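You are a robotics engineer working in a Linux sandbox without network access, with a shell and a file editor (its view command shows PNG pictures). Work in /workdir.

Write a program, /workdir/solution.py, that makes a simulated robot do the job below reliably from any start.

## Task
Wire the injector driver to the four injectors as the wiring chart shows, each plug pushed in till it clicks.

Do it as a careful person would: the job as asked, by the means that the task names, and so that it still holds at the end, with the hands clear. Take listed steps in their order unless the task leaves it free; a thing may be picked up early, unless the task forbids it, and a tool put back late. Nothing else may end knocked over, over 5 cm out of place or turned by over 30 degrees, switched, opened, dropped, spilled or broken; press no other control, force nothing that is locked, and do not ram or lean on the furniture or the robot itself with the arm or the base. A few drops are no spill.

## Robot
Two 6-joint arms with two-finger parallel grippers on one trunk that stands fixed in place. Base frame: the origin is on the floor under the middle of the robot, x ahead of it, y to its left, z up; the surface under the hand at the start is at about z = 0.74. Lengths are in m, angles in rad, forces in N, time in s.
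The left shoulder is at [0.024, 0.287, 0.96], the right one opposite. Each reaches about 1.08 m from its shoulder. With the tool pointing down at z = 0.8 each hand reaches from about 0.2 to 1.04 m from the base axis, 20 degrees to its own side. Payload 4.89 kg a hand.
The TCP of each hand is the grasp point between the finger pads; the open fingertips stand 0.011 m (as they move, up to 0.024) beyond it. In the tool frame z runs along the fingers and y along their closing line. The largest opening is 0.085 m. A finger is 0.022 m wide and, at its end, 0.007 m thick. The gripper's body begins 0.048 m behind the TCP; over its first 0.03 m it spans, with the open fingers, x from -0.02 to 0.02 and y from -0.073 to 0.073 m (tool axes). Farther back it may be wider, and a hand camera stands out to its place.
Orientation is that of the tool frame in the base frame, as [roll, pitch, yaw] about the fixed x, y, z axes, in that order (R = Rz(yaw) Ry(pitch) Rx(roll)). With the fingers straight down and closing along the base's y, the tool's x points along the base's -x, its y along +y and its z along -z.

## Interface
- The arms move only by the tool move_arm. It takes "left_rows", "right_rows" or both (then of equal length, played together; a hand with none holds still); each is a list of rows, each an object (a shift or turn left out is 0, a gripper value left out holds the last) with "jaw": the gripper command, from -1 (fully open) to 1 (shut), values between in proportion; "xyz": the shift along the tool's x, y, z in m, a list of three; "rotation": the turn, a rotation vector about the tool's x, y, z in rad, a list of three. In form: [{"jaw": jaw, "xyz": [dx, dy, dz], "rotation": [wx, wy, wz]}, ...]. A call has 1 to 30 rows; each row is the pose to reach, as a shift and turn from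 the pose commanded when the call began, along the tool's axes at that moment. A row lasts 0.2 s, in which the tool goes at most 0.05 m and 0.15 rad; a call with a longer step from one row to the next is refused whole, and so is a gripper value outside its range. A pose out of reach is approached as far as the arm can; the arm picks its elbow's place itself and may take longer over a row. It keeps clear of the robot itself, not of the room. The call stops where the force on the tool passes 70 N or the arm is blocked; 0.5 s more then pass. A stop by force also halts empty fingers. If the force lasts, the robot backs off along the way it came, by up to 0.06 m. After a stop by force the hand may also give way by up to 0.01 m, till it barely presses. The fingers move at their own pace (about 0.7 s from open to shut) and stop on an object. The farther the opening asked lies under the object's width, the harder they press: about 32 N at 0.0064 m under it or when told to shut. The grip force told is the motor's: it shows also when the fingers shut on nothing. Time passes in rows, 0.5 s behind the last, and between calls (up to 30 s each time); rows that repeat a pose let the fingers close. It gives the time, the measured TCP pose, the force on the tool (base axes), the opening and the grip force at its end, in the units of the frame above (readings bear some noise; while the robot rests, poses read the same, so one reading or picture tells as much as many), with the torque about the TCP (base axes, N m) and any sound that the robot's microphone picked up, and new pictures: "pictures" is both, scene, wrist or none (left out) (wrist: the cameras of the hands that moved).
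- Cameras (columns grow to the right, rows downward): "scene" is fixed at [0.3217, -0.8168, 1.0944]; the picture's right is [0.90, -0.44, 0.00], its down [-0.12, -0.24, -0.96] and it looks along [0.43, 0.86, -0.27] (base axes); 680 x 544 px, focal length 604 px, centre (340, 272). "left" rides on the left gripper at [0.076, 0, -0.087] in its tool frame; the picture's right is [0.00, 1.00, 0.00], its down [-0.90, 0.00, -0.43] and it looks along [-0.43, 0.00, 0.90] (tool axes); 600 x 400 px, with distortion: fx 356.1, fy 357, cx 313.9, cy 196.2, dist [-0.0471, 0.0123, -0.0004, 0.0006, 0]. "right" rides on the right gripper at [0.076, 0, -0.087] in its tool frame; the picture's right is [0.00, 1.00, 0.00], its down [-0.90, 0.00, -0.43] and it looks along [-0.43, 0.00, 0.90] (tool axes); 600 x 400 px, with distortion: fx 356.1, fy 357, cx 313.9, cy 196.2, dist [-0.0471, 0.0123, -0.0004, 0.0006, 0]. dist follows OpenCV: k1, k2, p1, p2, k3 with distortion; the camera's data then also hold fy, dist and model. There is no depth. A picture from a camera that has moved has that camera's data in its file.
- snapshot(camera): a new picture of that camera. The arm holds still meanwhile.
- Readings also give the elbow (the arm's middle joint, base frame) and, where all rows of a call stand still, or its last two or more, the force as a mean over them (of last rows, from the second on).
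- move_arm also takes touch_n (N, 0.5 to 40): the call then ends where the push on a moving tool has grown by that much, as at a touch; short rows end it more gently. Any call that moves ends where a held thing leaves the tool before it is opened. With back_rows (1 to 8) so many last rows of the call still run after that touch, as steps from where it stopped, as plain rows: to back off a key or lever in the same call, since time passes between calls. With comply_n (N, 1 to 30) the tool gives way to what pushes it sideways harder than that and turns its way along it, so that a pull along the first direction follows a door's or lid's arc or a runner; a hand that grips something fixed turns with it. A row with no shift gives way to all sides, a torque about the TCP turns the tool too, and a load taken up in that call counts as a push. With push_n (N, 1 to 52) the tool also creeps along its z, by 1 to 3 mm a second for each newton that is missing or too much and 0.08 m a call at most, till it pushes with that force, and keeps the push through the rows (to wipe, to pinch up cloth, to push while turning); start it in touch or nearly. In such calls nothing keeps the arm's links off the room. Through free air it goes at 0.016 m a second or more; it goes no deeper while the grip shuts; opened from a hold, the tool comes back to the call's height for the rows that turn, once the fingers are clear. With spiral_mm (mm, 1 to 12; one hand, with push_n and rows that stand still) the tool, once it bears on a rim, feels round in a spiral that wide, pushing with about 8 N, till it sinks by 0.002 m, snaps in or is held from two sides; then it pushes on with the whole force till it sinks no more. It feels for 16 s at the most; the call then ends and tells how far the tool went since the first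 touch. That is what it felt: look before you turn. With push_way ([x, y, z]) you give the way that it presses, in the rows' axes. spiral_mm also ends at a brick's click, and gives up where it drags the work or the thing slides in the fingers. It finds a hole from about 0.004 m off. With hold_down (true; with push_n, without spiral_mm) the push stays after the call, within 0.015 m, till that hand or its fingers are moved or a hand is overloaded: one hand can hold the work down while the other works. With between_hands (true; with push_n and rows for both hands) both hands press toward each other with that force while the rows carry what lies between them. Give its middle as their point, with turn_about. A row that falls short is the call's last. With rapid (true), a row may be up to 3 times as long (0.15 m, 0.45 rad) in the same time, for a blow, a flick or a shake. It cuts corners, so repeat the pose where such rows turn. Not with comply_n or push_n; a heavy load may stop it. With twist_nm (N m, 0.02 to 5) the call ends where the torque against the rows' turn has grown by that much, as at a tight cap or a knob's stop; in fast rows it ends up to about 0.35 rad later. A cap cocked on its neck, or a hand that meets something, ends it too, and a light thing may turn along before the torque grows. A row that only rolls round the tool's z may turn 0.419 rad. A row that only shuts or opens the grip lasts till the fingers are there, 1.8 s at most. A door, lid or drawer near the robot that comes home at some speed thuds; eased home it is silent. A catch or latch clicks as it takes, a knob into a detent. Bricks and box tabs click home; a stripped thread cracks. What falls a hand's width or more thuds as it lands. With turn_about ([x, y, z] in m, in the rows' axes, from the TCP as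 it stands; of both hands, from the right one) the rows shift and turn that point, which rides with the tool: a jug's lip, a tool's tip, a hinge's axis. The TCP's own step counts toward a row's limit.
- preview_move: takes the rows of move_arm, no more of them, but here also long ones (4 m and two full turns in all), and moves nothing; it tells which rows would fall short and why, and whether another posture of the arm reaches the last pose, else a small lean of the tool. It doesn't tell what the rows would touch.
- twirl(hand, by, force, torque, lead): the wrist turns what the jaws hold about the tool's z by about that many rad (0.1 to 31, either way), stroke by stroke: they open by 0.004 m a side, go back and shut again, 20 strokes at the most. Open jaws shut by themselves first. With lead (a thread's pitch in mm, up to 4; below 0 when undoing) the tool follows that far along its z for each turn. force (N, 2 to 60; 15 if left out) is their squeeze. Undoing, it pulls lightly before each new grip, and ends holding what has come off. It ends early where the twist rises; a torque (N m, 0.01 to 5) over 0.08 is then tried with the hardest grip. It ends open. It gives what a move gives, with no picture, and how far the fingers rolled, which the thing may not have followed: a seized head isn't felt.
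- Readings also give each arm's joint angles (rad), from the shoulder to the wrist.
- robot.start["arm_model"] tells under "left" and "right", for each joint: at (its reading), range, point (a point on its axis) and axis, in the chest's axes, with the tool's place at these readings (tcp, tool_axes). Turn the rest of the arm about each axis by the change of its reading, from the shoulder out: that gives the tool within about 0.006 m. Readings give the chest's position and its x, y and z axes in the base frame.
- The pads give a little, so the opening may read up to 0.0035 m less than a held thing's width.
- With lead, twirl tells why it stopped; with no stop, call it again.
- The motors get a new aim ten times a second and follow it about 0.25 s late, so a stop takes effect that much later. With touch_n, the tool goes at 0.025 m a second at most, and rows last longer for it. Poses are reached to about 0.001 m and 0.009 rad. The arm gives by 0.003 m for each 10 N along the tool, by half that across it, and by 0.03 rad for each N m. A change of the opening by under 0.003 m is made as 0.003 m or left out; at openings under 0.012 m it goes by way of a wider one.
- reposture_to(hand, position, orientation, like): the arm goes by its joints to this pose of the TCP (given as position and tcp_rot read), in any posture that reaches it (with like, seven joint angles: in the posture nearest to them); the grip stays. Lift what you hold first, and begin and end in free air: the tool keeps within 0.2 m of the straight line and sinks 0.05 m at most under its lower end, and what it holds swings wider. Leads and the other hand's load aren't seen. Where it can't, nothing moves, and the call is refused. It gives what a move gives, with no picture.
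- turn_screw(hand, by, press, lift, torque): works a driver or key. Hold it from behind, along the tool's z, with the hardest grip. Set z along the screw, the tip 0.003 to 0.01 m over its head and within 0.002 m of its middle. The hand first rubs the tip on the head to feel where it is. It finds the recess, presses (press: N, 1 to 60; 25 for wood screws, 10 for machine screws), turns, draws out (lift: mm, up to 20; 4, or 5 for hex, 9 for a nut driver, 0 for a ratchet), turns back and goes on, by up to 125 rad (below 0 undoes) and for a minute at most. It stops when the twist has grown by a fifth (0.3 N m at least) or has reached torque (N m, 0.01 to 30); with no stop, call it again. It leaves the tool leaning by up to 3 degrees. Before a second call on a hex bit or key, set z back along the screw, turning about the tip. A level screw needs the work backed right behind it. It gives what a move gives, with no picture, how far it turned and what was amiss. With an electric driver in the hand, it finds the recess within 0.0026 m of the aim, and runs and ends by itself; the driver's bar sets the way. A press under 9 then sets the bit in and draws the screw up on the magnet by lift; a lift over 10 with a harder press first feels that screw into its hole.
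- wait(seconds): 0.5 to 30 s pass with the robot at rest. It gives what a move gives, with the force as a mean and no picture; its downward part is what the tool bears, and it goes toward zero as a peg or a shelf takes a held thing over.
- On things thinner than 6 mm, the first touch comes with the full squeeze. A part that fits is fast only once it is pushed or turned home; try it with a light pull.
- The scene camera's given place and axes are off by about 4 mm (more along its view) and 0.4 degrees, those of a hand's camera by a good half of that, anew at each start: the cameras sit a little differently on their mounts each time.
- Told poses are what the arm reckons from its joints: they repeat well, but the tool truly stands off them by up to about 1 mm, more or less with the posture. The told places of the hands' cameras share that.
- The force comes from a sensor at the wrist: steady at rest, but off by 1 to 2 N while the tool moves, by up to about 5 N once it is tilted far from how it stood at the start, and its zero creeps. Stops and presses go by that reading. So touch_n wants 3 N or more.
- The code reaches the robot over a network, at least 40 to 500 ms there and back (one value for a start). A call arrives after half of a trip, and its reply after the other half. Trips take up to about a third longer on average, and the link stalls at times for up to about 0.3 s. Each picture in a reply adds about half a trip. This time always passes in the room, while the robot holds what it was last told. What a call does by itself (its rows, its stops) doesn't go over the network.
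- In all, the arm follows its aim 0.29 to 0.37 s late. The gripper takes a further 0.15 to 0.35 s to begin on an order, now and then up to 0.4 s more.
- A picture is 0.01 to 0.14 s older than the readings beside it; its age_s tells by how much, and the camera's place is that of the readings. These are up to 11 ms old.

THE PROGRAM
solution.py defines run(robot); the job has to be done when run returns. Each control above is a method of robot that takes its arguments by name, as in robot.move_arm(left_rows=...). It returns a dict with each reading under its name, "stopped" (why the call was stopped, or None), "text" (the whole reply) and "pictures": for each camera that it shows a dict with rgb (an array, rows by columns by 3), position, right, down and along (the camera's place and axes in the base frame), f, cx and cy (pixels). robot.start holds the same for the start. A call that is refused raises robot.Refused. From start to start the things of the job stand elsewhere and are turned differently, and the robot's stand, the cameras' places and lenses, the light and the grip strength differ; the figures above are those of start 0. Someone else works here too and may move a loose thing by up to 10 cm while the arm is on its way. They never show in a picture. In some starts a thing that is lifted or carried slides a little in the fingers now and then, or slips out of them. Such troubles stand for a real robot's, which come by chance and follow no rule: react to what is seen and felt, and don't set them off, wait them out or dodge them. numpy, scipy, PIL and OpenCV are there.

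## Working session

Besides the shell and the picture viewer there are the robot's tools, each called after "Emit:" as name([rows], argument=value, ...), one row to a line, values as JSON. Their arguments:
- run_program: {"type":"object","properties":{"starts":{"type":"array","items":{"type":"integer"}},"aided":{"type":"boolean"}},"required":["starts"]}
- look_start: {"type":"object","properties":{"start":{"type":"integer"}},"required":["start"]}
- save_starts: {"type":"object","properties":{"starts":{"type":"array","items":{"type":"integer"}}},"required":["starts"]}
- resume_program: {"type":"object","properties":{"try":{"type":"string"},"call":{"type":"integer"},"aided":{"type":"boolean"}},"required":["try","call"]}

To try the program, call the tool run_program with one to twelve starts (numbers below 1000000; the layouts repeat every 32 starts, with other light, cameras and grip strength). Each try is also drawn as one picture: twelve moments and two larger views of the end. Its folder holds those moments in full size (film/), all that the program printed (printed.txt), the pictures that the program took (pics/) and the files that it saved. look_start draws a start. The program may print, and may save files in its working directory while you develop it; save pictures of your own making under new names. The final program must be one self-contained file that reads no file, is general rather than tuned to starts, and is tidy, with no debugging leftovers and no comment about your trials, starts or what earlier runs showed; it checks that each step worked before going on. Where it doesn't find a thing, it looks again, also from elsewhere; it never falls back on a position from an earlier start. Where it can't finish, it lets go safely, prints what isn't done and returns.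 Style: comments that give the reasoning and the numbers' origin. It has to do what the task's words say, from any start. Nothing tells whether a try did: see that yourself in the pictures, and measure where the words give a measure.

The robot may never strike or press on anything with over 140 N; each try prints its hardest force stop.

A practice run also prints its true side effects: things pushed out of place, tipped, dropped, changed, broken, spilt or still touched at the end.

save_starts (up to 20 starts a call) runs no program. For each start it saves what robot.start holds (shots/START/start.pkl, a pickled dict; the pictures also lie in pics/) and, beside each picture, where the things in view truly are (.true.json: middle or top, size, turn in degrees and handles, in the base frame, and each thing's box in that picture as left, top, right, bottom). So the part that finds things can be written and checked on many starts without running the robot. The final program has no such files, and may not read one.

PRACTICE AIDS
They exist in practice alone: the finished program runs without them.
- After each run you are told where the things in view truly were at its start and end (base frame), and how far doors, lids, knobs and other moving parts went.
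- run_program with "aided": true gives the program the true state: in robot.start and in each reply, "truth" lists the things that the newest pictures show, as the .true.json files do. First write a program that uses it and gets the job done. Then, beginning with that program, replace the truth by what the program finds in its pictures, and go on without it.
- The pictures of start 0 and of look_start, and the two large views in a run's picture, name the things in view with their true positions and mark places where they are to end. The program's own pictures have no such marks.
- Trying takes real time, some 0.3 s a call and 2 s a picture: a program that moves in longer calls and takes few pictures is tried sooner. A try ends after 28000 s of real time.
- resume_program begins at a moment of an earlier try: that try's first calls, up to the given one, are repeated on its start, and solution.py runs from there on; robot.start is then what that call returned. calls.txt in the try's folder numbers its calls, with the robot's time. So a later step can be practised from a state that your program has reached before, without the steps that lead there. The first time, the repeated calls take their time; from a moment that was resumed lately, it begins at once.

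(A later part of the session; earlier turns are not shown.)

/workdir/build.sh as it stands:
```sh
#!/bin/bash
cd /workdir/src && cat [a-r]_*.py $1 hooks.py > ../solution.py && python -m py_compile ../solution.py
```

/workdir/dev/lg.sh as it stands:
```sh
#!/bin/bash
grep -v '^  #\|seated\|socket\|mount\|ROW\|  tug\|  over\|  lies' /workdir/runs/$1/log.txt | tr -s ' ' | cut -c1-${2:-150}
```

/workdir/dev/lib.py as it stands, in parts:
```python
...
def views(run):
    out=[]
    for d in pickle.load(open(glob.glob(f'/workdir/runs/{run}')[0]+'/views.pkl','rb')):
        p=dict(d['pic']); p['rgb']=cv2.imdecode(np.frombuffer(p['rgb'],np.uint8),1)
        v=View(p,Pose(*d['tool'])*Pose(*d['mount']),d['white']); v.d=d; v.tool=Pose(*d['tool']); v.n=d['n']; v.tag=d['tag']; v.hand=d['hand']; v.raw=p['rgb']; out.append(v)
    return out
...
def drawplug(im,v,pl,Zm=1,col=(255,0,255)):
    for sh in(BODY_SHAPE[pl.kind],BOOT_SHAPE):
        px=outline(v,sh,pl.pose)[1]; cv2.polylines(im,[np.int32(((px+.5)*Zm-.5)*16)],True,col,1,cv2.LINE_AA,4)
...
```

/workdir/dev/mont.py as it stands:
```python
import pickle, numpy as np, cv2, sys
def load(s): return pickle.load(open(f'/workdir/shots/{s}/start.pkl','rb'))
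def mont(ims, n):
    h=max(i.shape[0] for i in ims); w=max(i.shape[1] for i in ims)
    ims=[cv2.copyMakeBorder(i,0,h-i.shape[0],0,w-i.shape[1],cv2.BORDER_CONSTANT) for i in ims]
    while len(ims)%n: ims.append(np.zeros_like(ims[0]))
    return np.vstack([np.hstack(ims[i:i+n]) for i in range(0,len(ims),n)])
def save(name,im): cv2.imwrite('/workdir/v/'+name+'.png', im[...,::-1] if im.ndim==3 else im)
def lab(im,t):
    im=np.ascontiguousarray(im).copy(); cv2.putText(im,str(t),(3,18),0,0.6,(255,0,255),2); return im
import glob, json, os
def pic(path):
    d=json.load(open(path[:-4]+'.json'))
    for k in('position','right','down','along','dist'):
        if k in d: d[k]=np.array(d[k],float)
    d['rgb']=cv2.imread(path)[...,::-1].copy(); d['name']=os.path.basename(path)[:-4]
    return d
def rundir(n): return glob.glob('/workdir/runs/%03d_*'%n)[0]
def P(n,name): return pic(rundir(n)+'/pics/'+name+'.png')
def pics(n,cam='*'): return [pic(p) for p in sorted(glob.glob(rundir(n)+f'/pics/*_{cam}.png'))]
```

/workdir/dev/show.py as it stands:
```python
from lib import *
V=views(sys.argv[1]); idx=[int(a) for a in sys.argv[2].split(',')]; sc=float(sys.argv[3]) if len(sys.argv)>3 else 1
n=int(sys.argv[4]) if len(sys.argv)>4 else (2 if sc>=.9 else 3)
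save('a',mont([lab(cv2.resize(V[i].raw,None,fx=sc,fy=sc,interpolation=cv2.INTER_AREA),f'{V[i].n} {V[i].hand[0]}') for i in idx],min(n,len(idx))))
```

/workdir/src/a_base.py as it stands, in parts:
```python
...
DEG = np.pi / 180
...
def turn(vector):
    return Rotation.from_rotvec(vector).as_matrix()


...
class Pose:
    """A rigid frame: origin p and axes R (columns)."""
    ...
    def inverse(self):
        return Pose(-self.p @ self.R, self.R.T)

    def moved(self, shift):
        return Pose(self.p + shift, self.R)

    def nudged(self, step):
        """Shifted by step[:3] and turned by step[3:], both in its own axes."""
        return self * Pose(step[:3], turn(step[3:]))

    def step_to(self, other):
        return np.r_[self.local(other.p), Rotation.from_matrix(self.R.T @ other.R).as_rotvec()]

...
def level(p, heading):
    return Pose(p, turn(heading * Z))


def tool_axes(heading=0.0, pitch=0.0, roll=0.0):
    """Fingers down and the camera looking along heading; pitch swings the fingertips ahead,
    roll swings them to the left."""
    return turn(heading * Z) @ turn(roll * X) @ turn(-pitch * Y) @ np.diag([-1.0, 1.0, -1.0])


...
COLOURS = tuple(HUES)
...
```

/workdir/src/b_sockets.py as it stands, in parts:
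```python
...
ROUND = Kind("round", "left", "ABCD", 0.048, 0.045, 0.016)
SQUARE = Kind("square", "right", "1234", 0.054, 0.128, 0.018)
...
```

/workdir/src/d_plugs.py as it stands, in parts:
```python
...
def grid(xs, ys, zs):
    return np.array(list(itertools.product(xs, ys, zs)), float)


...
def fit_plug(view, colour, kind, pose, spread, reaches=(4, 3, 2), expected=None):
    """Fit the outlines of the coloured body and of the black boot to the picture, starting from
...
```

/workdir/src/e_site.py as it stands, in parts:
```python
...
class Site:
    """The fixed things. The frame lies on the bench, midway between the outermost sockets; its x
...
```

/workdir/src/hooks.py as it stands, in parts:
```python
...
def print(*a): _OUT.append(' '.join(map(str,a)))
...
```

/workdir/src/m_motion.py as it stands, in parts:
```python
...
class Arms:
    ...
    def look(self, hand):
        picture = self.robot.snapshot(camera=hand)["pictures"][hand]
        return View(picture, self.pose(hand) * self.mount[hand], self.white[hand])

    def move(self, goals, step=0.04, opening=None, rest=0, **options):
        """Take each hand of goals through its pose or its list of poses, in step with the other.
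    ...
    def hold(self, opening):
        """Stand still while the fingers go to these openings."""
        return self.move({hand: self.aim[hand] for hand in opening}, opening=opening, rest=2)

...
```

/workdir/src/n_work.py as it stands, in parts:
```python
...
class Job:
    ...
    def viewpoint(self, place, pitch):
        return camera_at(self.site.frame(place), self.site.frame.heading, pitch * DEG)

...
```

View /workdir/v/a.png

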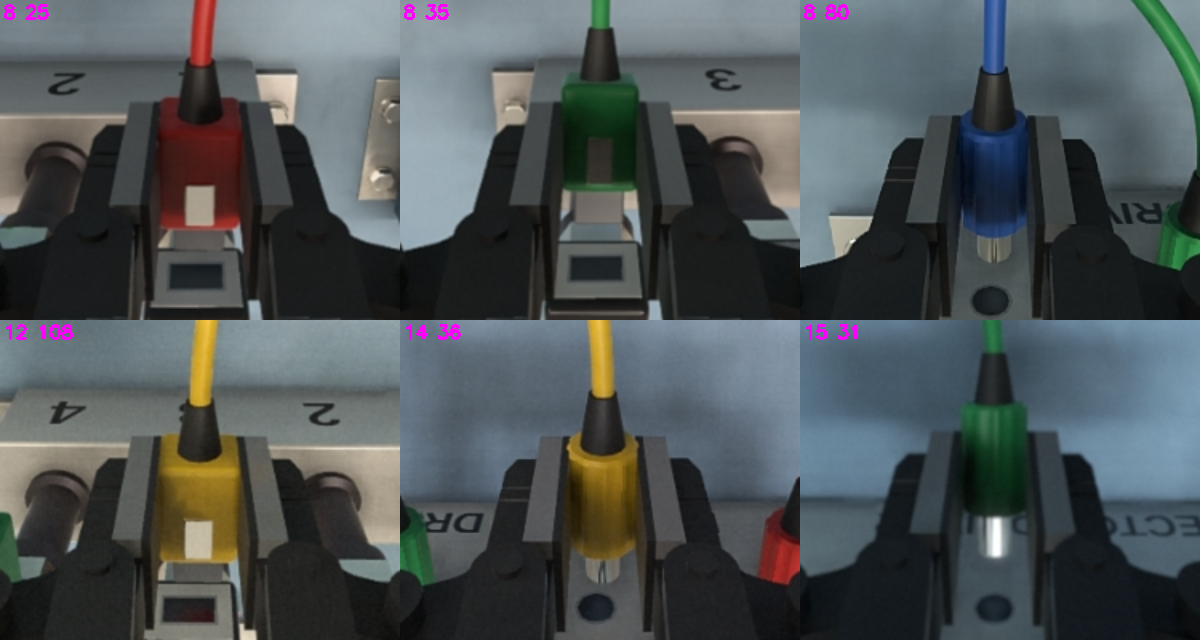

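```bash
cd /workdir/dev; cat > t11.py <<'EOF'
from lib import *
ims=[]
for r,i,c,k,was in [(8,35,'green',SQUARE,[-4.1,0,21.2]),(15,31,'green',ROUND,[-3,0,17.1]),(8,25,'red',SQUARE,[-3.7,0,18.1])]:
    v=views(f'014_start{r}')[i]
    held=Pose(np.array(was)/1e3,tool_axes().T); e=v.tool*held
    res=[]
    t=time.time()
    for dx,dz,a in grid([-.005,0,.005],[0,-.004],[-.3,0,.3]):
        p=fit_plug(v,c,k,e.nudged([dx,0,dz,0,a,0]),np.array([.006,.0003,.006,.01,.3,.01]),(8,4,3,2),expected=e)
        res.append(p)
    res.sort(key=lambda p:p.misfit); print(r,time.time()-t)
    for p in res[:3]: print(round(p.misfit,2),round(p.quality,2),(e.step_to(p.pose)*1e3).round(1))
    im=cv2.resize(v.raw,None,fx=3,fy=3,interpolation=cv2.INTER_CUBIC); drawplug(im,v,res[0],3); ims.append(im[480:1000,780:1110])
save('a',mont(ims,3))
EOF
python t11.py; cd ..; grep -A22 'hover green square' runs/014_start8/log.txt | head -16| tr -s ' '| cut -c1-170; grep -A10 'drag green square' runs/014_start12/log.txt | head -10| tr -s ' '| cut -c1-270
```

```text
8 0.7379183769226074
0.73 0.68 [  -0.5   -0.    -9.5    6.  -334.6  -11.4]
0.74 0.67 [  -0.5   -0.    -9.7    6.7 -329.2  -10.4]
0.74 0.67 [  -0.5   -0.    -9.7    6.7 -329.1  -10.4]
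15 0.7747814655303955
0.88 0.63 [  -3.3   -0.3   -9.3   -0.  -545.3   -1.4]
0.88 0.62 [  -3.3   -0.3   -9.2    0.1 -545.8   -1.4]
0.94 0.58 [  -2.    -0.3  -11.1   -0.1 -355.3   -1.6]
8 0.7316389083862305
0.59 0.84 [  0.8  -0.1  -0.9   5.3 -14.5  -8.7]
0.61 0.83 [  0.7  -0.2  -0.8   6.  -11.1  -8.5]
0.61 0.83 [  0.7  -0.2  -0.8   6.  -11.1  -8.5]
 hover green square 0.87 [-0.5 -0.7 0.3 1.4 6.9 0.4] crowd 0.16
 #107 [view 34 left reach]
 hover green round 0.93 [-0.3 0.3 0.3 -0.3 46.6 0.1] crowd 0.00
 #108 t192 reach | r [788.9 -309.3 795.9] e[0.4 1.3 0.6] a6 F[0.3 -0.2 0.7] w25.5 | l [800.0 199.5 791.2] e[-0.3 -0.1 -0.1] a6 F[0.0 -0.3 0.0] w23.7
 #109 t194 reach | r [788.9 -309.6 770.5] e[0.4 1.0 0.2] a5 F[0.2 -0.2 0.3] w25.5
 #110 t196 reach | l [800.2 199.5 765.5] e[-0.1 -0.1 -0.8] a6 F[-0.3 -0.4 0.2] w23.7
 #111 t198 take | r [788.8 -309.6 770.4] e[0.3 1.0 0.1] a6 F[0.3 -0.2 0.2] w18.1 | l [800.2 199.5 765.6] e[-0.1 -0.1 -0.7] a6 F[-0.2 -0.3 0.3] w15.5
 #112 t200 bring | r [789.3 -305.1 800.4] e[0.4 1.5 0.0] a0 F[0.0 -0.1 -0.4] w18.1 | l [800.2 196.6 795.9] e[0.1 0.1 0.3] a0 F[-0.6 -0.1 -0.5] w15.5
 #113 t201 bring | r [774.8 -303.2 832.2] e[0.4 0.7 0.1] a6 F[0.2 -0.3 -0.4] w18.1 | l [774.0 193.6 826.9] e[-0.2 -0.3 -0.4] a2 F[0.4 -0.3 -1.0] w15.5
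 #114 t204 bring | r [635.3 -318.2 832.0] e[-0.1 0.2 -0.1] a6 F[0.6 -0.4 -0.6] w18.1 | l [635.1 179.0 827.1] e[-0.1 -0.4 -0.2] a2 F[0.7 -0.1 -0.6] w15.5
 #115 t205 bring | r [635.1 -318.4 931.8] e[-0.3 0.0 -0.3] a6 F[0.3 -0.6 -0.6] w18.1 | l [635.1 179.5 926.9] e[-0.1 0.1 -0.4] a2 F[-0.3 -0.1 -0.8] w15.5
 #116 t209 bring | r [779.9 -291.5 932.6] e[-0.4 0.1 0.5] a6 F[-0.1 -0.2 -0.2] w18.1 | l [780.6 48.0 907.0] e[-0.6 -0.4 -0.3] a4 F[-0.1 -0.1 -0.5] w15.9
 #117 t210 bring | r [787.7 -291.5 931.4] e[0.5 0.1 1.0] a5 F[-0.2 0.1 0.0] w18.1
 #118 t212 bring | r [825.1 -290.6 890.9] e[-0.1 1.0 0.5] a5 F[0.3 -0.2 -0.2] w18.1
 #119 [view 35 right sight_held]
 held green square 0.26 [ -2.8 0.1 -0.1 -2.5 -31.4 -0.9] False was [-4.1, -0.0, 21.2] grip 40.8
drag green square yaw 90 pitch 10 back 0 [ -77. -233.] to [-160. -230.]
 #37 t64 reach | l [740.2 320.0 1013.5] e[-0.5 -0.2 0.2] a4 F[-0.4 -0.8 0.4] w84.7
 #38 t67 reach | r [772.0 -251.7 834.6] e[0.1 -0.2 -0.6] a6 F[1.2 -0.5 0.1] w34.3
 #39 [view 18 right reach]
 hover green square 0.93 [ -0.2 -0.6 0.3 -9.1 -15.5 -20.2] crowd 0.00
 #40 t69 reach | r [777.5 -251.6 801.0] e[0.0 -0.1 -0.0] a4 F[0.3 -0.6 -0.7] w34.3
 #41 t70 reach | r [781.1 -251.8 775.8] e[-0.7 0.0 -0.6] a6 F[0.4 -0.7 0.1] w34.3
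 #42 t72 drag | r [781.0 -251.8 775.8] e[-0.8 0.0 -0.6] a6 F[0.8 -0.4 0.1] w25.9
 #43 t78 drag | r [699.2 -249.5 776.9] e[-0.0 0.2 -0.3] a7 F[0.4 0.0 1.2] w25.9
 #44 t79 drag | r [699.0 -249.2 777.9] e[-0.2 0.5 0.7] a6 F[-0.7 -0.3 3.9] w27.1 !! stops so far: 1, the hardest at 70 N stopped in row 1 (right hand): the force on the tool passed its limit at 70 N (the readings are from after the stop); the commanded pose is now the m
```

View /workdir/v/a.png

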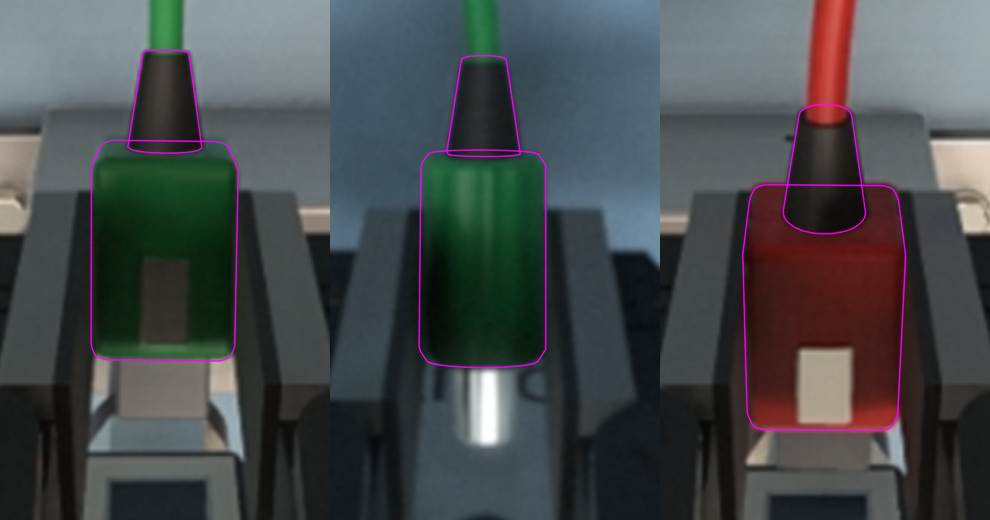

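```bash
cd /workdir; grep 'lies red\|^[a-zA-Z]\|hover\|order\|view.*reach\| take ' runs/014_start11/log.txt | tr -s ' ' | sed -n '14,50p' | cut -c1-150; dev/lg.sh 014_start12 110 | grep -v 'held\| in ' | head -42
```

```text
 order ('blue', 'red', 'green') 1.11 0
 #86 [view 28 right reach]
 hover blue square 0.92 [-0.8 -0.2 0.6 -3.9 14.8 14.9] crowd 0.00
 #87 [view 29 left reach]
 hover blue round 0.87 [ -0.1 -0.9 0.6 -0.3 20.2 -14.1] crowd 0.00
 #91 t142 take | r [660.1 -242.9 765.8] e[0.4 0.6 -0.8] a4 F[-0.2 -0.6 0.2] w18.0 | l [696.7 263.9 766.4] e[-0.1 -0.5 -0.2] a4 F[-0.3 -0.3 0.7] w16.1
 lies red round [-37. 283.] 65 q0.90 False
 order ('green', 'red') 5.17 1
drag green round yaw -90 pitch 10 back 0 [-96. 198.] to [-120. 215.]
 #143 [view 44 left reach]
 hover green round 0.96 [ 0.3 -0.1 -0.2 1.5 18.8 35.5] crowd 0.03
 lies red round [-32. 286.] 59 q0.95 False
 order ('green', 'red') 0.1 0
 #169 [view 57 right reach]
 hover green square 0.92 [-0.7 0.1 0.2 -2.3 2.2 0.3] crowd 0.00
 #170 [view 58 left reach]
 hover green round 0.88 [-0.5 -0.6 0.1 -0. 41.4 -3.6] crowd 0.00
 #174 t264 take | r [705.0 -305.3 765.5] e[0.7 1.0 -0.7] a4 F[0.4 -0.1 1.0] w18.0 | l [692.8 192.1 766.2] e[-0.2 0.2 0.1] a4 F[0.4 -0.4 0.8] w15.6
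 lies red square [-263. -191.] -130 q0.72 False round [-91. 275.] 78 q0.94 False
 order ('red',) 0 0
 #216 [view 67 right reach]
 hover red square 0.62 [ 0.5 -1.6 0.2 7.6 -38.1 -70.8] crowd 0.00
 #217 [view 68 left reach]
 hover red round 0.95 [ 0.1 -1. -0.6 -0.6 39.2 5. ] crowd 0.00
 #221 t334 take | r [552.1 -208.0 765.6] e[0.3 0.4 -0.5] a4 F[0.2 -0.7 0.5] w16.1 | l [722.4 253.0 764.7] e[-0.1 0.6 -0.8] a5 F[0.4 -0.5 0.6] w16.1
SETBACK the fingers didn't close on the plug alone
 lies red square [-263. -191.] -132 q0.71 False round [-91. 276.] 79 q0.95 False
 order ('red',) 0.08 1
drag red square yaw 90 pitch 10 back 0 [-263. -191.] to [-240. -200.]
 #235 [view 75 right reach]
 hover red square 1.0 [ -0.3 0.1 -1. 28.4 1.8 -23.4] crowd 0.00
 lies red square [-91. 276.] 77 q0.56 False round [-242. -206.] -114 q1.00 False
 order ('red',) 1.41 2
drag red square yaw -90 pitch 10 back 0 [-91. 276.] to [-240. -80.]
SETBACK the hand can't get over the plug
 lies red square [-242. -207.] -112 q0.71 False round [-92. 276.] 80 q0.95 False
 order ('red',) 0.07 1
 pitch [0, 0, 0, 0, 0, 0, 0, 0]
 order ('yellow', 'red', 'green', 'blue') 4.13 2
drag yellow round yaw 0 pitch 0 back 26 [-47. 95.] to [-80. 170.]
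 hover yellow round 0.89 [-0.1 0.5 -0.3 -0.4 10.6 -0.1] crowd 0.14
 order ('yellow', 'red', 'green', 'blue') 2.29 1
drag green square yaw 90 pitch 10 back 0 [ -77. -233.] to [-160. -230.]
 hover green square 0.93 [ -0.2 -0.6 0.3 -9.1 -15.5 -20.2] crowd 0.00
 order ('green', 'yellow', 'blue', 'red') 5.12 1
drag green round yaw -90 pitch 10 back 0 [-40. 266.] to [-80. 245.]
 hover green round 1.0 [ 0.4 0.1 0.3 -3. -8.7 13.1] crowd 0.00
 order ('green', 'yellow', 'red', 'blue') 0 0
 hover green square 0.86 [-0.5 -1.6 0.8 -5.5 25.8 25.9] crowd 0.00
 hover green round 0.93 [ 1.2 1.4 0.6 -0. 31. 6.8] crowd 0.00
 order ('red', 'yellow', 'blue') 0 0
 hover red square 0.94 [ 1. -0.4 -0.6 -2.1 5.5 12.2] crowd 0.00
 hover red round 0.95 [ 0.7 0.8 -0.3 -1.3 44.5 -1.1] crowd 0.00
 order ('yellow', 'blue') 0 0
 hover yellow square 0.92 [ 0.6 -0.7 -0.6 2.3 -2.1 27.8] crowd 0.00
 hover yellow round 0.84 [ 0.4 1.6 -0.3 -0.4 22.6 -7.4] crowd 0.24
SETBACK another lead lies against the plug
 order ('yellow', 'blue') 0.11 1
drag yellow round yaw -90 pitch 10 back 0 [-102. 193.] to [-160. 215.]
 hover yellow round 0.86 [-0.3 0.1 -0.5 4.3 -3.1 -4.5] crowd 0.01
 order ('yellow', 'blue') 0 0
 hover yellow square 0.95 [ -0.1 -0.6 -0.4 1.3 -3.5 -20.4] crowd 0.00
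 hover yellow round 0.86 [ 0.5 0.8 -0.2 -0.1 15.5 -6.2] crowd 0.17
 order ('red', 'yellow', 'blue') 3.07 1
drag red round yaw -90 pitch 10 back 0 [-203. 308.] to [-180. 305.]
 hover red round 0.93 [-1.7 -1.9 0.9 -5.3 48.1 41.6] crowd 0.19
SETBACK the fingers didn't close on the plug alone
 order ('red', 'yellow', 'blue') 3 0
 hover red round 0.88 [ 0.7 0.7 -0.1 -0.9 21.3 -0.4] crowd 0.14
SETBACK another lead lies against the plug
 order ('red', 'yellow', 'blue') 3.07 1
drag red round yaw -90 pitch 18 back 0 [-193. 308.] to [-180. 320.]
 hover red round 0.83 [-0.5 -0. -0.4 -1.6 10. 8.9] crowd 0.21
 order ('red', 'yellow', 'blue') 1 0
 hover red round 0.92 [ 1. 0.6 -0.1 0.9 44.2 3.7] crowd 0.00
 order ('yellow', 'blue') 0 0
 hover yellow square 0.94 [ 0.5 -0.4 -0.5 1.5 -0.8 12.9] crowd 0.00
 hover yellow round 0.92 [ 1.4 0.4 -0.2 -0.4 17.9 -0.5] crowd 0.13
 order ('blue',) 0 0
```

```bash
cd /workdir/dev; grep -n 'view.*sight\|seated red round\|SETB' ../runs/014_start12/log.txt | tr -s ' ' | head -12 | cut -c1-80; cat > /tmp/a.py <<'EOF'
from lib import *
V=views('014_start11')
ims=[lab(cv2.resize(V[i].raw,None,fx=.67,fy=.67,interpolation=cv2.INTER_AREA),f'{i}') for i in (26,36,65)]
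ims+=[lab(V[i].raw[60:328,110:512].copy(),f'{i}') for i in (67,75)]
save('a',mont(ims,3))
EOF
python - < /tmp/a.py
```

```text
127: #90 [view 36 right sight_held]
146: #105 [view 37 left sight_held]
193: #139 [view 46 right sight_held]
210: #152 [view 47 left sight_held]
230: seated red round 0.96 [ 1.1 -0.4 -0.2]
248:SETBACK another lead lies against the plug
255: seated red round 0.94 [ 0.9 -0.5 -0.3]
283: seated red round 0.95 [ 0.1 -0.1 -0.3]
309:SETBACK the round plug isn't properly in the fingers
320: seated red round 0.07 [ 7. -0.2 0. ]
342:SETBACK the fingers didn't close on the plug alone
366:SETBACK another lead lies against the plug
```

View /workdir/v/a.png

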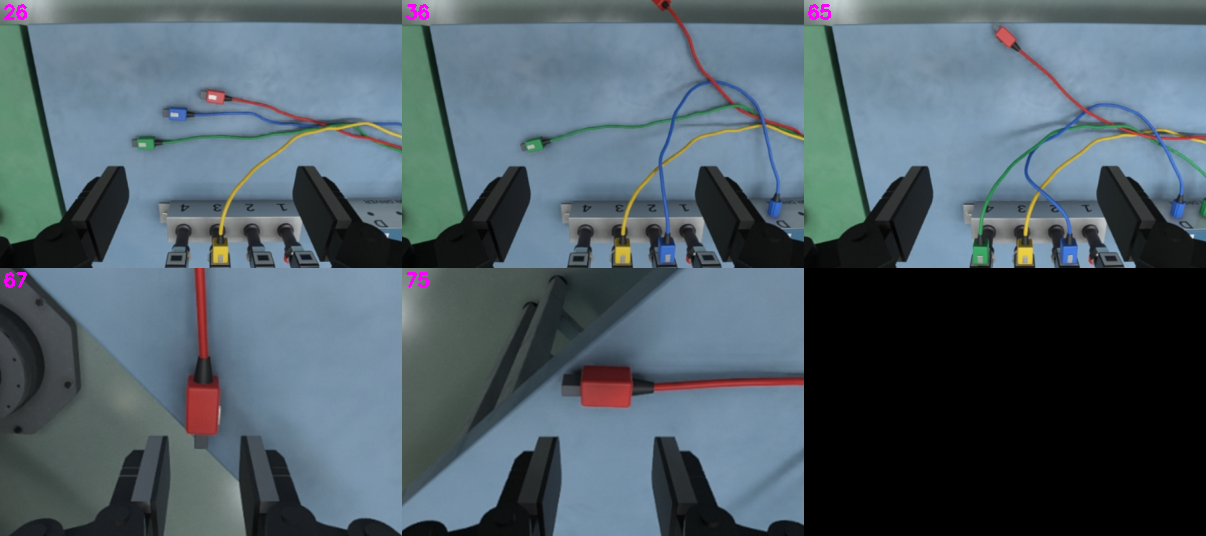

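```bash
cd /workdir; for d in $(ls -dv runs/013_start* runs/014_start*); do echo "$(basename $d) $(grep '  over' $d/log.txt | head -$( [ $d = runs/014_start11 ] && echo 4 || echo 1) | tr -d "'( )" | tr '\n' ' ')"; done; cd dev;  python show.py 014_start11 11,12,26,27 1
```

```text
013_start1 over{green,red:4,green,blue:3} 
013_start2 over{blue,red:3} 
013_start3 over{} 
013_start4 over{blue,yellow:2} 
013_start5 over{yellow,blue:1,green,red:5} 
013_start6 over{green,yellow:4} 
014_start2 over{blue,red:3} 
014_start8 over{red,green:2,green,blue:2,blue,green:2} 
014_start10 over{} 
014_start11 over{red,green:4,green,red:6} over{red,green:5,green,red:7,green,blue:4} over{red,green:7,green,red:1} over{red,green:5,green,red:10} 
014_start12 over{red,yellow:1,red,green:1,yellow,red:5,yellow,green:2,green,yellow:2} 
014_start13 over{} 
014_start14 over{} 
014_start15 over{} 
```

View /workdir/v/a.png

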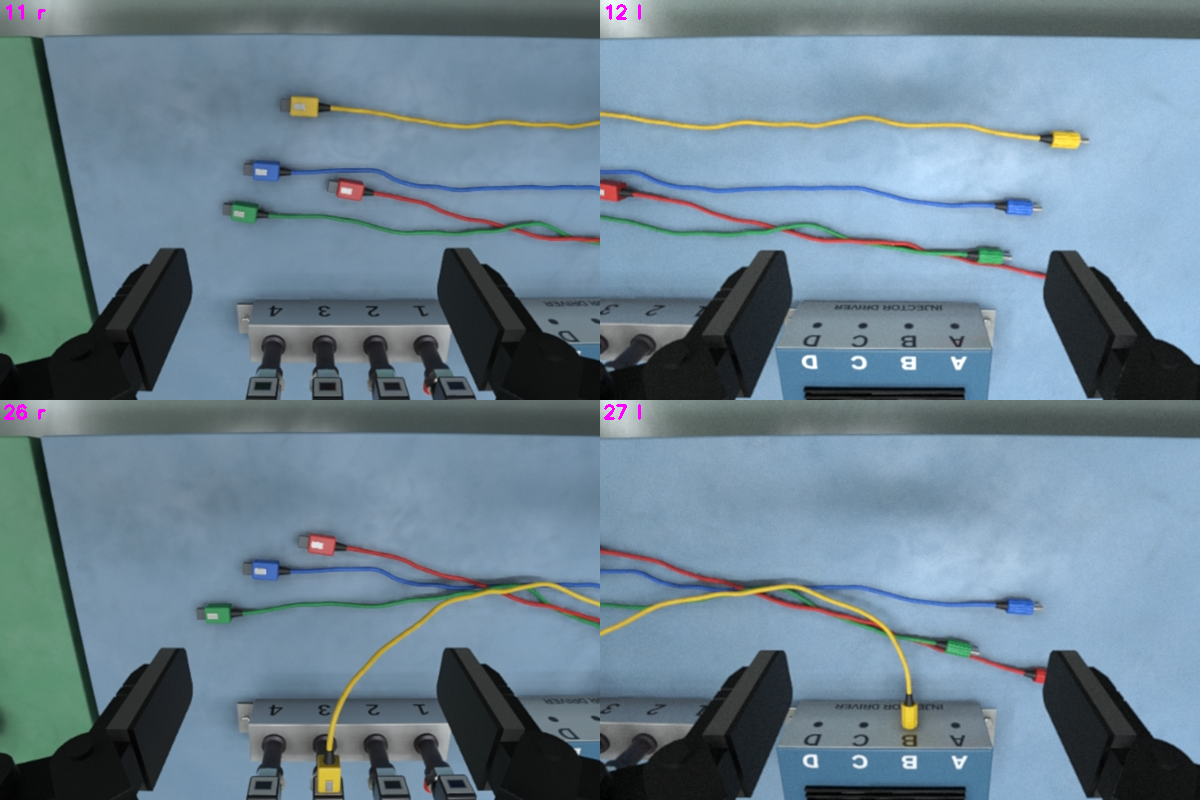

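```bash
cd /workdir; cat > dev/stat.py <<'EOF'
import re,glob,sys,numpy as np
np.set_printoptions(suppress=True,linewidth=170,precision=2)
rows=[]
for r in sys.argv[2:]:
  for f in glob.glob(f'/workdir/runs/{r}_start*/log.txt'):
    for l in open(f):
        m=re.match(r'  %s (\w+) (\w+) ([\d.]+) \[([^\]]*)\]'%sys.argv[1],l)
        if m: rows.append((f.split('/')[3],m[1],m[2],[float(m[3])]+list(map(float,m[4].split()))))
for k in('round','square'):
    a=np.array([r[3] for r in rows if r[2]==k]); print(k,len(a)); print(np.percentile(a,[0,5,50,95,100],axis=0))
for r in sorted(rows,key=lambda r:r[3][0])[:7]: print(*r)
EOF
mv dev/stat.py dev/stats.py; python dev/stats.py held 013 014; python - <<'EOF'
import pickle,numpy as np
s=pickle.load(open('/workdir/shots/0/start.pkl','rb'))
for h in ('left','right'):
    m=s['arm_model'][h]
    print(h, m if h=='left' else [j['range'] for j in m['joints']] if 'joints' in m else '')
EOF
```

```text
round 56
[[  0.22  -5.4   -0.4   -0.4   -2.3  -55.9  -16.  ]
 [  0.58  -0.55  -0.4   -0.2   -2.2  -23.85 -14.7 ]
 [  0.66  -0.    -0.2   -0.1   -1.35  -6.25  -6.4 ]
 [  0.74   0.93  -0.1    0.12  -0.25  10.55   0.72]
 [  0.77   1.1    0.     0.2   -0.1   54.7    6.  ]]
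square 55
[[  0.26  -2.8   -0.3   -0.5   -2.5  -87.5  -14.5 ]
 [  0.67  -0.43  -0.3   -0.5    0.92 -59.58 -13.16]
 [  0.76   0.2   -0.2   -0.2    6.1  -16.    -9.4 ]
 [  0.82   0.8    0.     0.     9.2    5.1   -2.09]
 [  0.84   1.2    0.1    0.1   10.3  123.    -0.9 ]]
014_start15 green round [0.22, -5.4, -0.1, -0.2, -0.1, -14.9, -1.7]
014_start8 green square [0.26, -2.8, 0.1, -0.1, -2.5, -31.4, -0.9]
014_start2 green round [0.56, -0.2, -0.1, -0.0, -0.6, 2.8, -3.2]
014_start8 green round [0.58, 0.2, -0.2, -0.1, -0.9, 0.5, -5.6]
014_start13 green round [0.58, -0.4, -0.3, -0.2, -0.8, -5.4, -4.2]
014_start15 green round [0.58, 0.6, -0.2, -0.2, -0.4, -11.4, 0.8]
014_start8 blue round [0.59, -0.4, -0.1, 0.1, -0.7, -19.6, -4.6]
left {'at': [0.26599, 0.10908, 0.0, 1.60745, 1.71723, 1.57062, 0.26669], 'range': [[-2.96706, 2.96706], [-1.65806, 1.95477], [0.0, 0.0], [0.03491, 2.86234], [-1.15192, 4.76475], [-2.96706, 2.96706], [-3.05433, 3.05433]], 'point': [[0.06, 0.42, 0.0], [0.0237, 0.2869, 0.0], [0.0237, 0.2869, 0.0], [0.1028, 0.4011, 0.4225], [0.477, 0.2991, 0.3656], [0.4436, 0.1766, 0.3656], [0.5402, 0.1503, 0.2657]], 'axis': [[0.0, 0.0, -1.0], [0.2629, 0.9648, 0.0], [0.0, 0.0, 0.0], [0.2629, 0.9648, 0.0], [-0.2629, -0.9648, 0.0], [0.9648, -0.2629, 0.0007], [-0.0007, 0.0003, 1.0]], 'slides': [False, False, False, False, False, False, False], 'tcp': [0.5403, 0.1502, 0.1236], 'tool_axes': [[-1.0, -0.0007, -0.0007], [-0.0007, 1.0, -0.0003], [0.0007, -0.0003, -1.0]]}
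right 
```

```bash
cd /workdir; grep -v 'view\|lies\|seated' runs/014_start14/log.txt | awk '/order/{n++} n==3' | tr -s ' ' | sed 's/e\[[^]]*\] a[0-9]* //g; s/F\[[^]]*\]//g' | cut -c1-110 | sed -n '1p;10,32p'; sed -n '168,172p' runs/014_start14/calls.txt | cut -c1-100; grep ROW runs/014_start14/log.txt; grep order runs/014_start14/log.txt | head -1;  ls src
```

```text
 order ('yellow', 'blue') 0 0
 #124 t172 bring | r [608.9 -261.8 826.9]  w18.0 | l [604.5 239.0 826.3]  w15.7
 #125 t174 bring | r [636.0 -368.3 827.4]  w18.0 | l [635.4 132.1 826.5]  w15.7
 #126 t175 bring | r [635.9 -368.2 927.4]  w18.0 | l [636.0 132.1 927.0]  w15.7
 #127 t179 bring | r [781.0 -286.6 927.2]  w18.0 | l [783.0 53.9 907.3]  w16.0
 #128 t180 bring | r [788.8 -286.9 924.6]  w18.0
 #129 t181 bring | r [826.5 -286.9 885.2]  w18.0
 held yellow square 0.73 [ 0.1 -0.3 -0. 7. -22.5 -9.5] True was [-3.5, -0.0, 16.7] grip 40.3
 socket 0.99 [ 0. -0.1 0. ]
 #131 t183 bring | r [834.5 -286.6 885.3]  w18.0
 #132 t184 bring | r [840.8 -286.4 884.9]  w18.0
 #133 t186 bring | r [842.5 -286.9 884.9]  w18.0
 #134 t187 bring | r [843.5 -286.8 884.9]  w18.0
 #135 t188 bring | r [844.7 -286.7 884.7]  w18.0
 #136 t190 bring | r [845.8 -286.7 884.8]  w18.0
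 #137 t191 bring | r [849.4 -287.1 884.8]  w18.0 !! heard: snap
 in [ 0.6 -0.3 -0.5 0.2 3.5 -3.2] 8 heard: snap
 #138 t192 bring | r [849.3 -287.1 884.7]  w18.0
 tug [ 0.1 0. -0.1] [ 3. -1. -0.8] true [-2.9, 0.0, 16.3]
 #139 t194 insert | r [848.4 -286.7 884.7]  w29.5
 #140 t196 withdraw | r [780.7 -458.5 1013.1]  w29.5
 #141 t198 bring | l [789.8 55.9 841.9]  w15.7
 #142 t200 bring | l [827.8 56.2 801.6]  w15.7
 held yellow round 0.73 [ 0. -0.2 0.2 -1.6 -15.5 -7.6] False was [-2.0, -0.0, 16.9] grip 40.4
168 188.3 s move_arm
169 189.6 s move_arm
170 190.9 s move_arm
171 192.2 s move_arm
172 193.9 s move_arm
  ROW square [0.8649, -0.2602, 0.8684] 0.0004
  ROW round [0.8649, 0.0309, 0.7853] 0.0011
  order ('red', 'green', 'yellow', 'blue') 0 0
a_base.py
b_sockets.py
c_chart.py
d_plugs.py
e_site.py
f_layout.py
hooks.py
m_motion.py
n_work.py
```

```bash
cd /workdir; awk '$2>173 && $2<200 {printf "%s:%s ", $1,$2}' runs/014_start14/calls.txt; cat > src/x_exp.py <<'EOF'

def run(robot):
    job=Job(robot); arms=job.arms
    site=job.site=Site({SQUARE:level([0.8649, -0.2602, 0.8684],0),ROUND:level([0.8649, 0.0309, 0.7853],0)})
    site.wiring={c:{ROUND:i,SQUARE:j} for c,i,j in zip(COLOURS,range(4),(0,2,3,1))}
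    F=site.frame; held=Pose([-0.003,0,0.017],tool_axes().T); ims=[]
    def snap(): ims.append(np.asarray(robot.snapshot(camera='scene')['pictures']['scene']['rgb']))
    arms.hold({'right':0.04}); snap()
    arms.move({'right':[arms.aim['right'].moved(0.05*Z),job.viewpoint([-0.1,-0.45,0.4],-10)]}); snap(); arms.look('right')
    def go(x,y,z,h=90,roll=0):
        arms.move({'left':F*level([x,y,z],h*DEG)*Pose(R=turn(roll*DEG*X))*held.inverse()},0.02); snap()
    go(-0.2,0.2,0.3); go(-0.2,0.15,0.45,roll=-30); go(-0.21,0.0,0.45,roll=-30); go(-0.21,0.08,0.3,roll=-15); go(-0.21,0.18,0.15); go(-0.21,0.28,0.013)
    arms.move({'right':job.viewpoint([-0.24,-0.2,0.4],-8)}); arms.look('right')
    np.save('ims.npy',np.array(ims))
EOF
./build.sh x_exp.py
```

```text
158:173.9 159:175.4 160:178.6 161:179.5 162:181.4 163:181.5 164:182.6 165:184.3 166:185.7 167:187.0 168:188.3 169:189.6 170:190.9 171:192.2 172:193.9 173:196.3 174:197.6 175:199.5 176:199.6 
```

Emit:
resume_program(try="014_start14", call=159)

```text
start 14: the program ran to its end; ended at 199 s after 19 calls; force stops 0; side effects: wr yellow lead a is still touched; picture: runs/015_start14/film.png
truly, at the start (base frame, m): red injector lead middle [0.719, -0.007, 0.743]; red round plug middle [0.71, 0.251, 0.748], turned 2.0 degrees; red square plug middle [0.729, -0.264, 0.748], turned -178.0 degrees; yellow injector lead middle [0.607, -0.013, 0.743]; yellow round plug middle [0.605, 0.245, 0.748], turned 1.0 degrees; yellow square plug middle [0.609, -0.27, 0.748], turned -180.0 degrees; green injector lead middle [0.801, -0.084, 0.743]; green round plug middle [0.829, 0.172, 0.748], turned -6.0 degrees; green square plug middle [0.773, -0.34, 0.748], turned 174.0 degrees; blue injector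 lead middle [0.684, -0.126, 0.743]; blue round plug middle [0.692, 0.131, 0.748], turned -2.0 degrees; blue square plug middle [0.676, -0.383, 0.748], turned 178.0 degrees
truly, at the end (base frame, m): red injector lead middle [0.746, -0.041, 0.784]; red round plug middle [0.851, 0.102, 0.785], turned -90.0 degrees; red square plug middle [0.85, -0.179, 0.868], turned -90.0 degrees; yellow injector lead middle [0.563, -0.051, 0.725]; yellow round plug middle [0.654, 0.158, 0.754], turned 0.0 degrees; yellow square plug middle [0.611, -0.241, 0.749], turned -121.0 degrees; green injector lead middle [0.754, -0.172, 0.803]; green round plug middle [0.851, 0.006, 0.785], turned -90.0 degrees; green square plug middle [0.851, -0.341, 0.868], turned -90.0 degrees; blue injector lead middle [0.684, -0.126, 0.743]; blue round plug middle [0.692, 0.131, 0.748], turned -2.0 degrees; blue square plug middle [0.676, -0.383, 0.748], turned 178.0 degrees; yellow inlet cap middle [0.783, 0.465, 0.749], turned -90.0 degrees; red outlet cap middle [0.725, 0.52, 0.752], turned -90.0 degrees; red outlet cap middle [0.783, 0.52, 0.752], turned -90.0 degrees; parts rack middle [0.88, 0.535, 0.753], turned -90.0 degrees
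 | cpu 0
```

```bash
cd /workdir/dev; cat > ims.py <<'EOF'
from lib import *
I=np.load(f'/workdir/runs/{sys.argv[1]}/ims.npy')
ims=[lab(cv2.resize(i[20:400,150:600],None,fx=.66,fy=.66,interpolation=cv2.INTER_AREA),str(k)) for k,i in enumerate(I)]
save('a',mont(ims,4))
EOF
python ims.py 015_start14; grep '!!' ../runs/015_start14/log.txt | cut -c1-250
```

```text
  #1 t177  | r [635.9 -368.2 927.5] e[0.0 0.0 0.0] a1 F[-0.4 0.7 -0.5] w39.6 !! heard: thud
```

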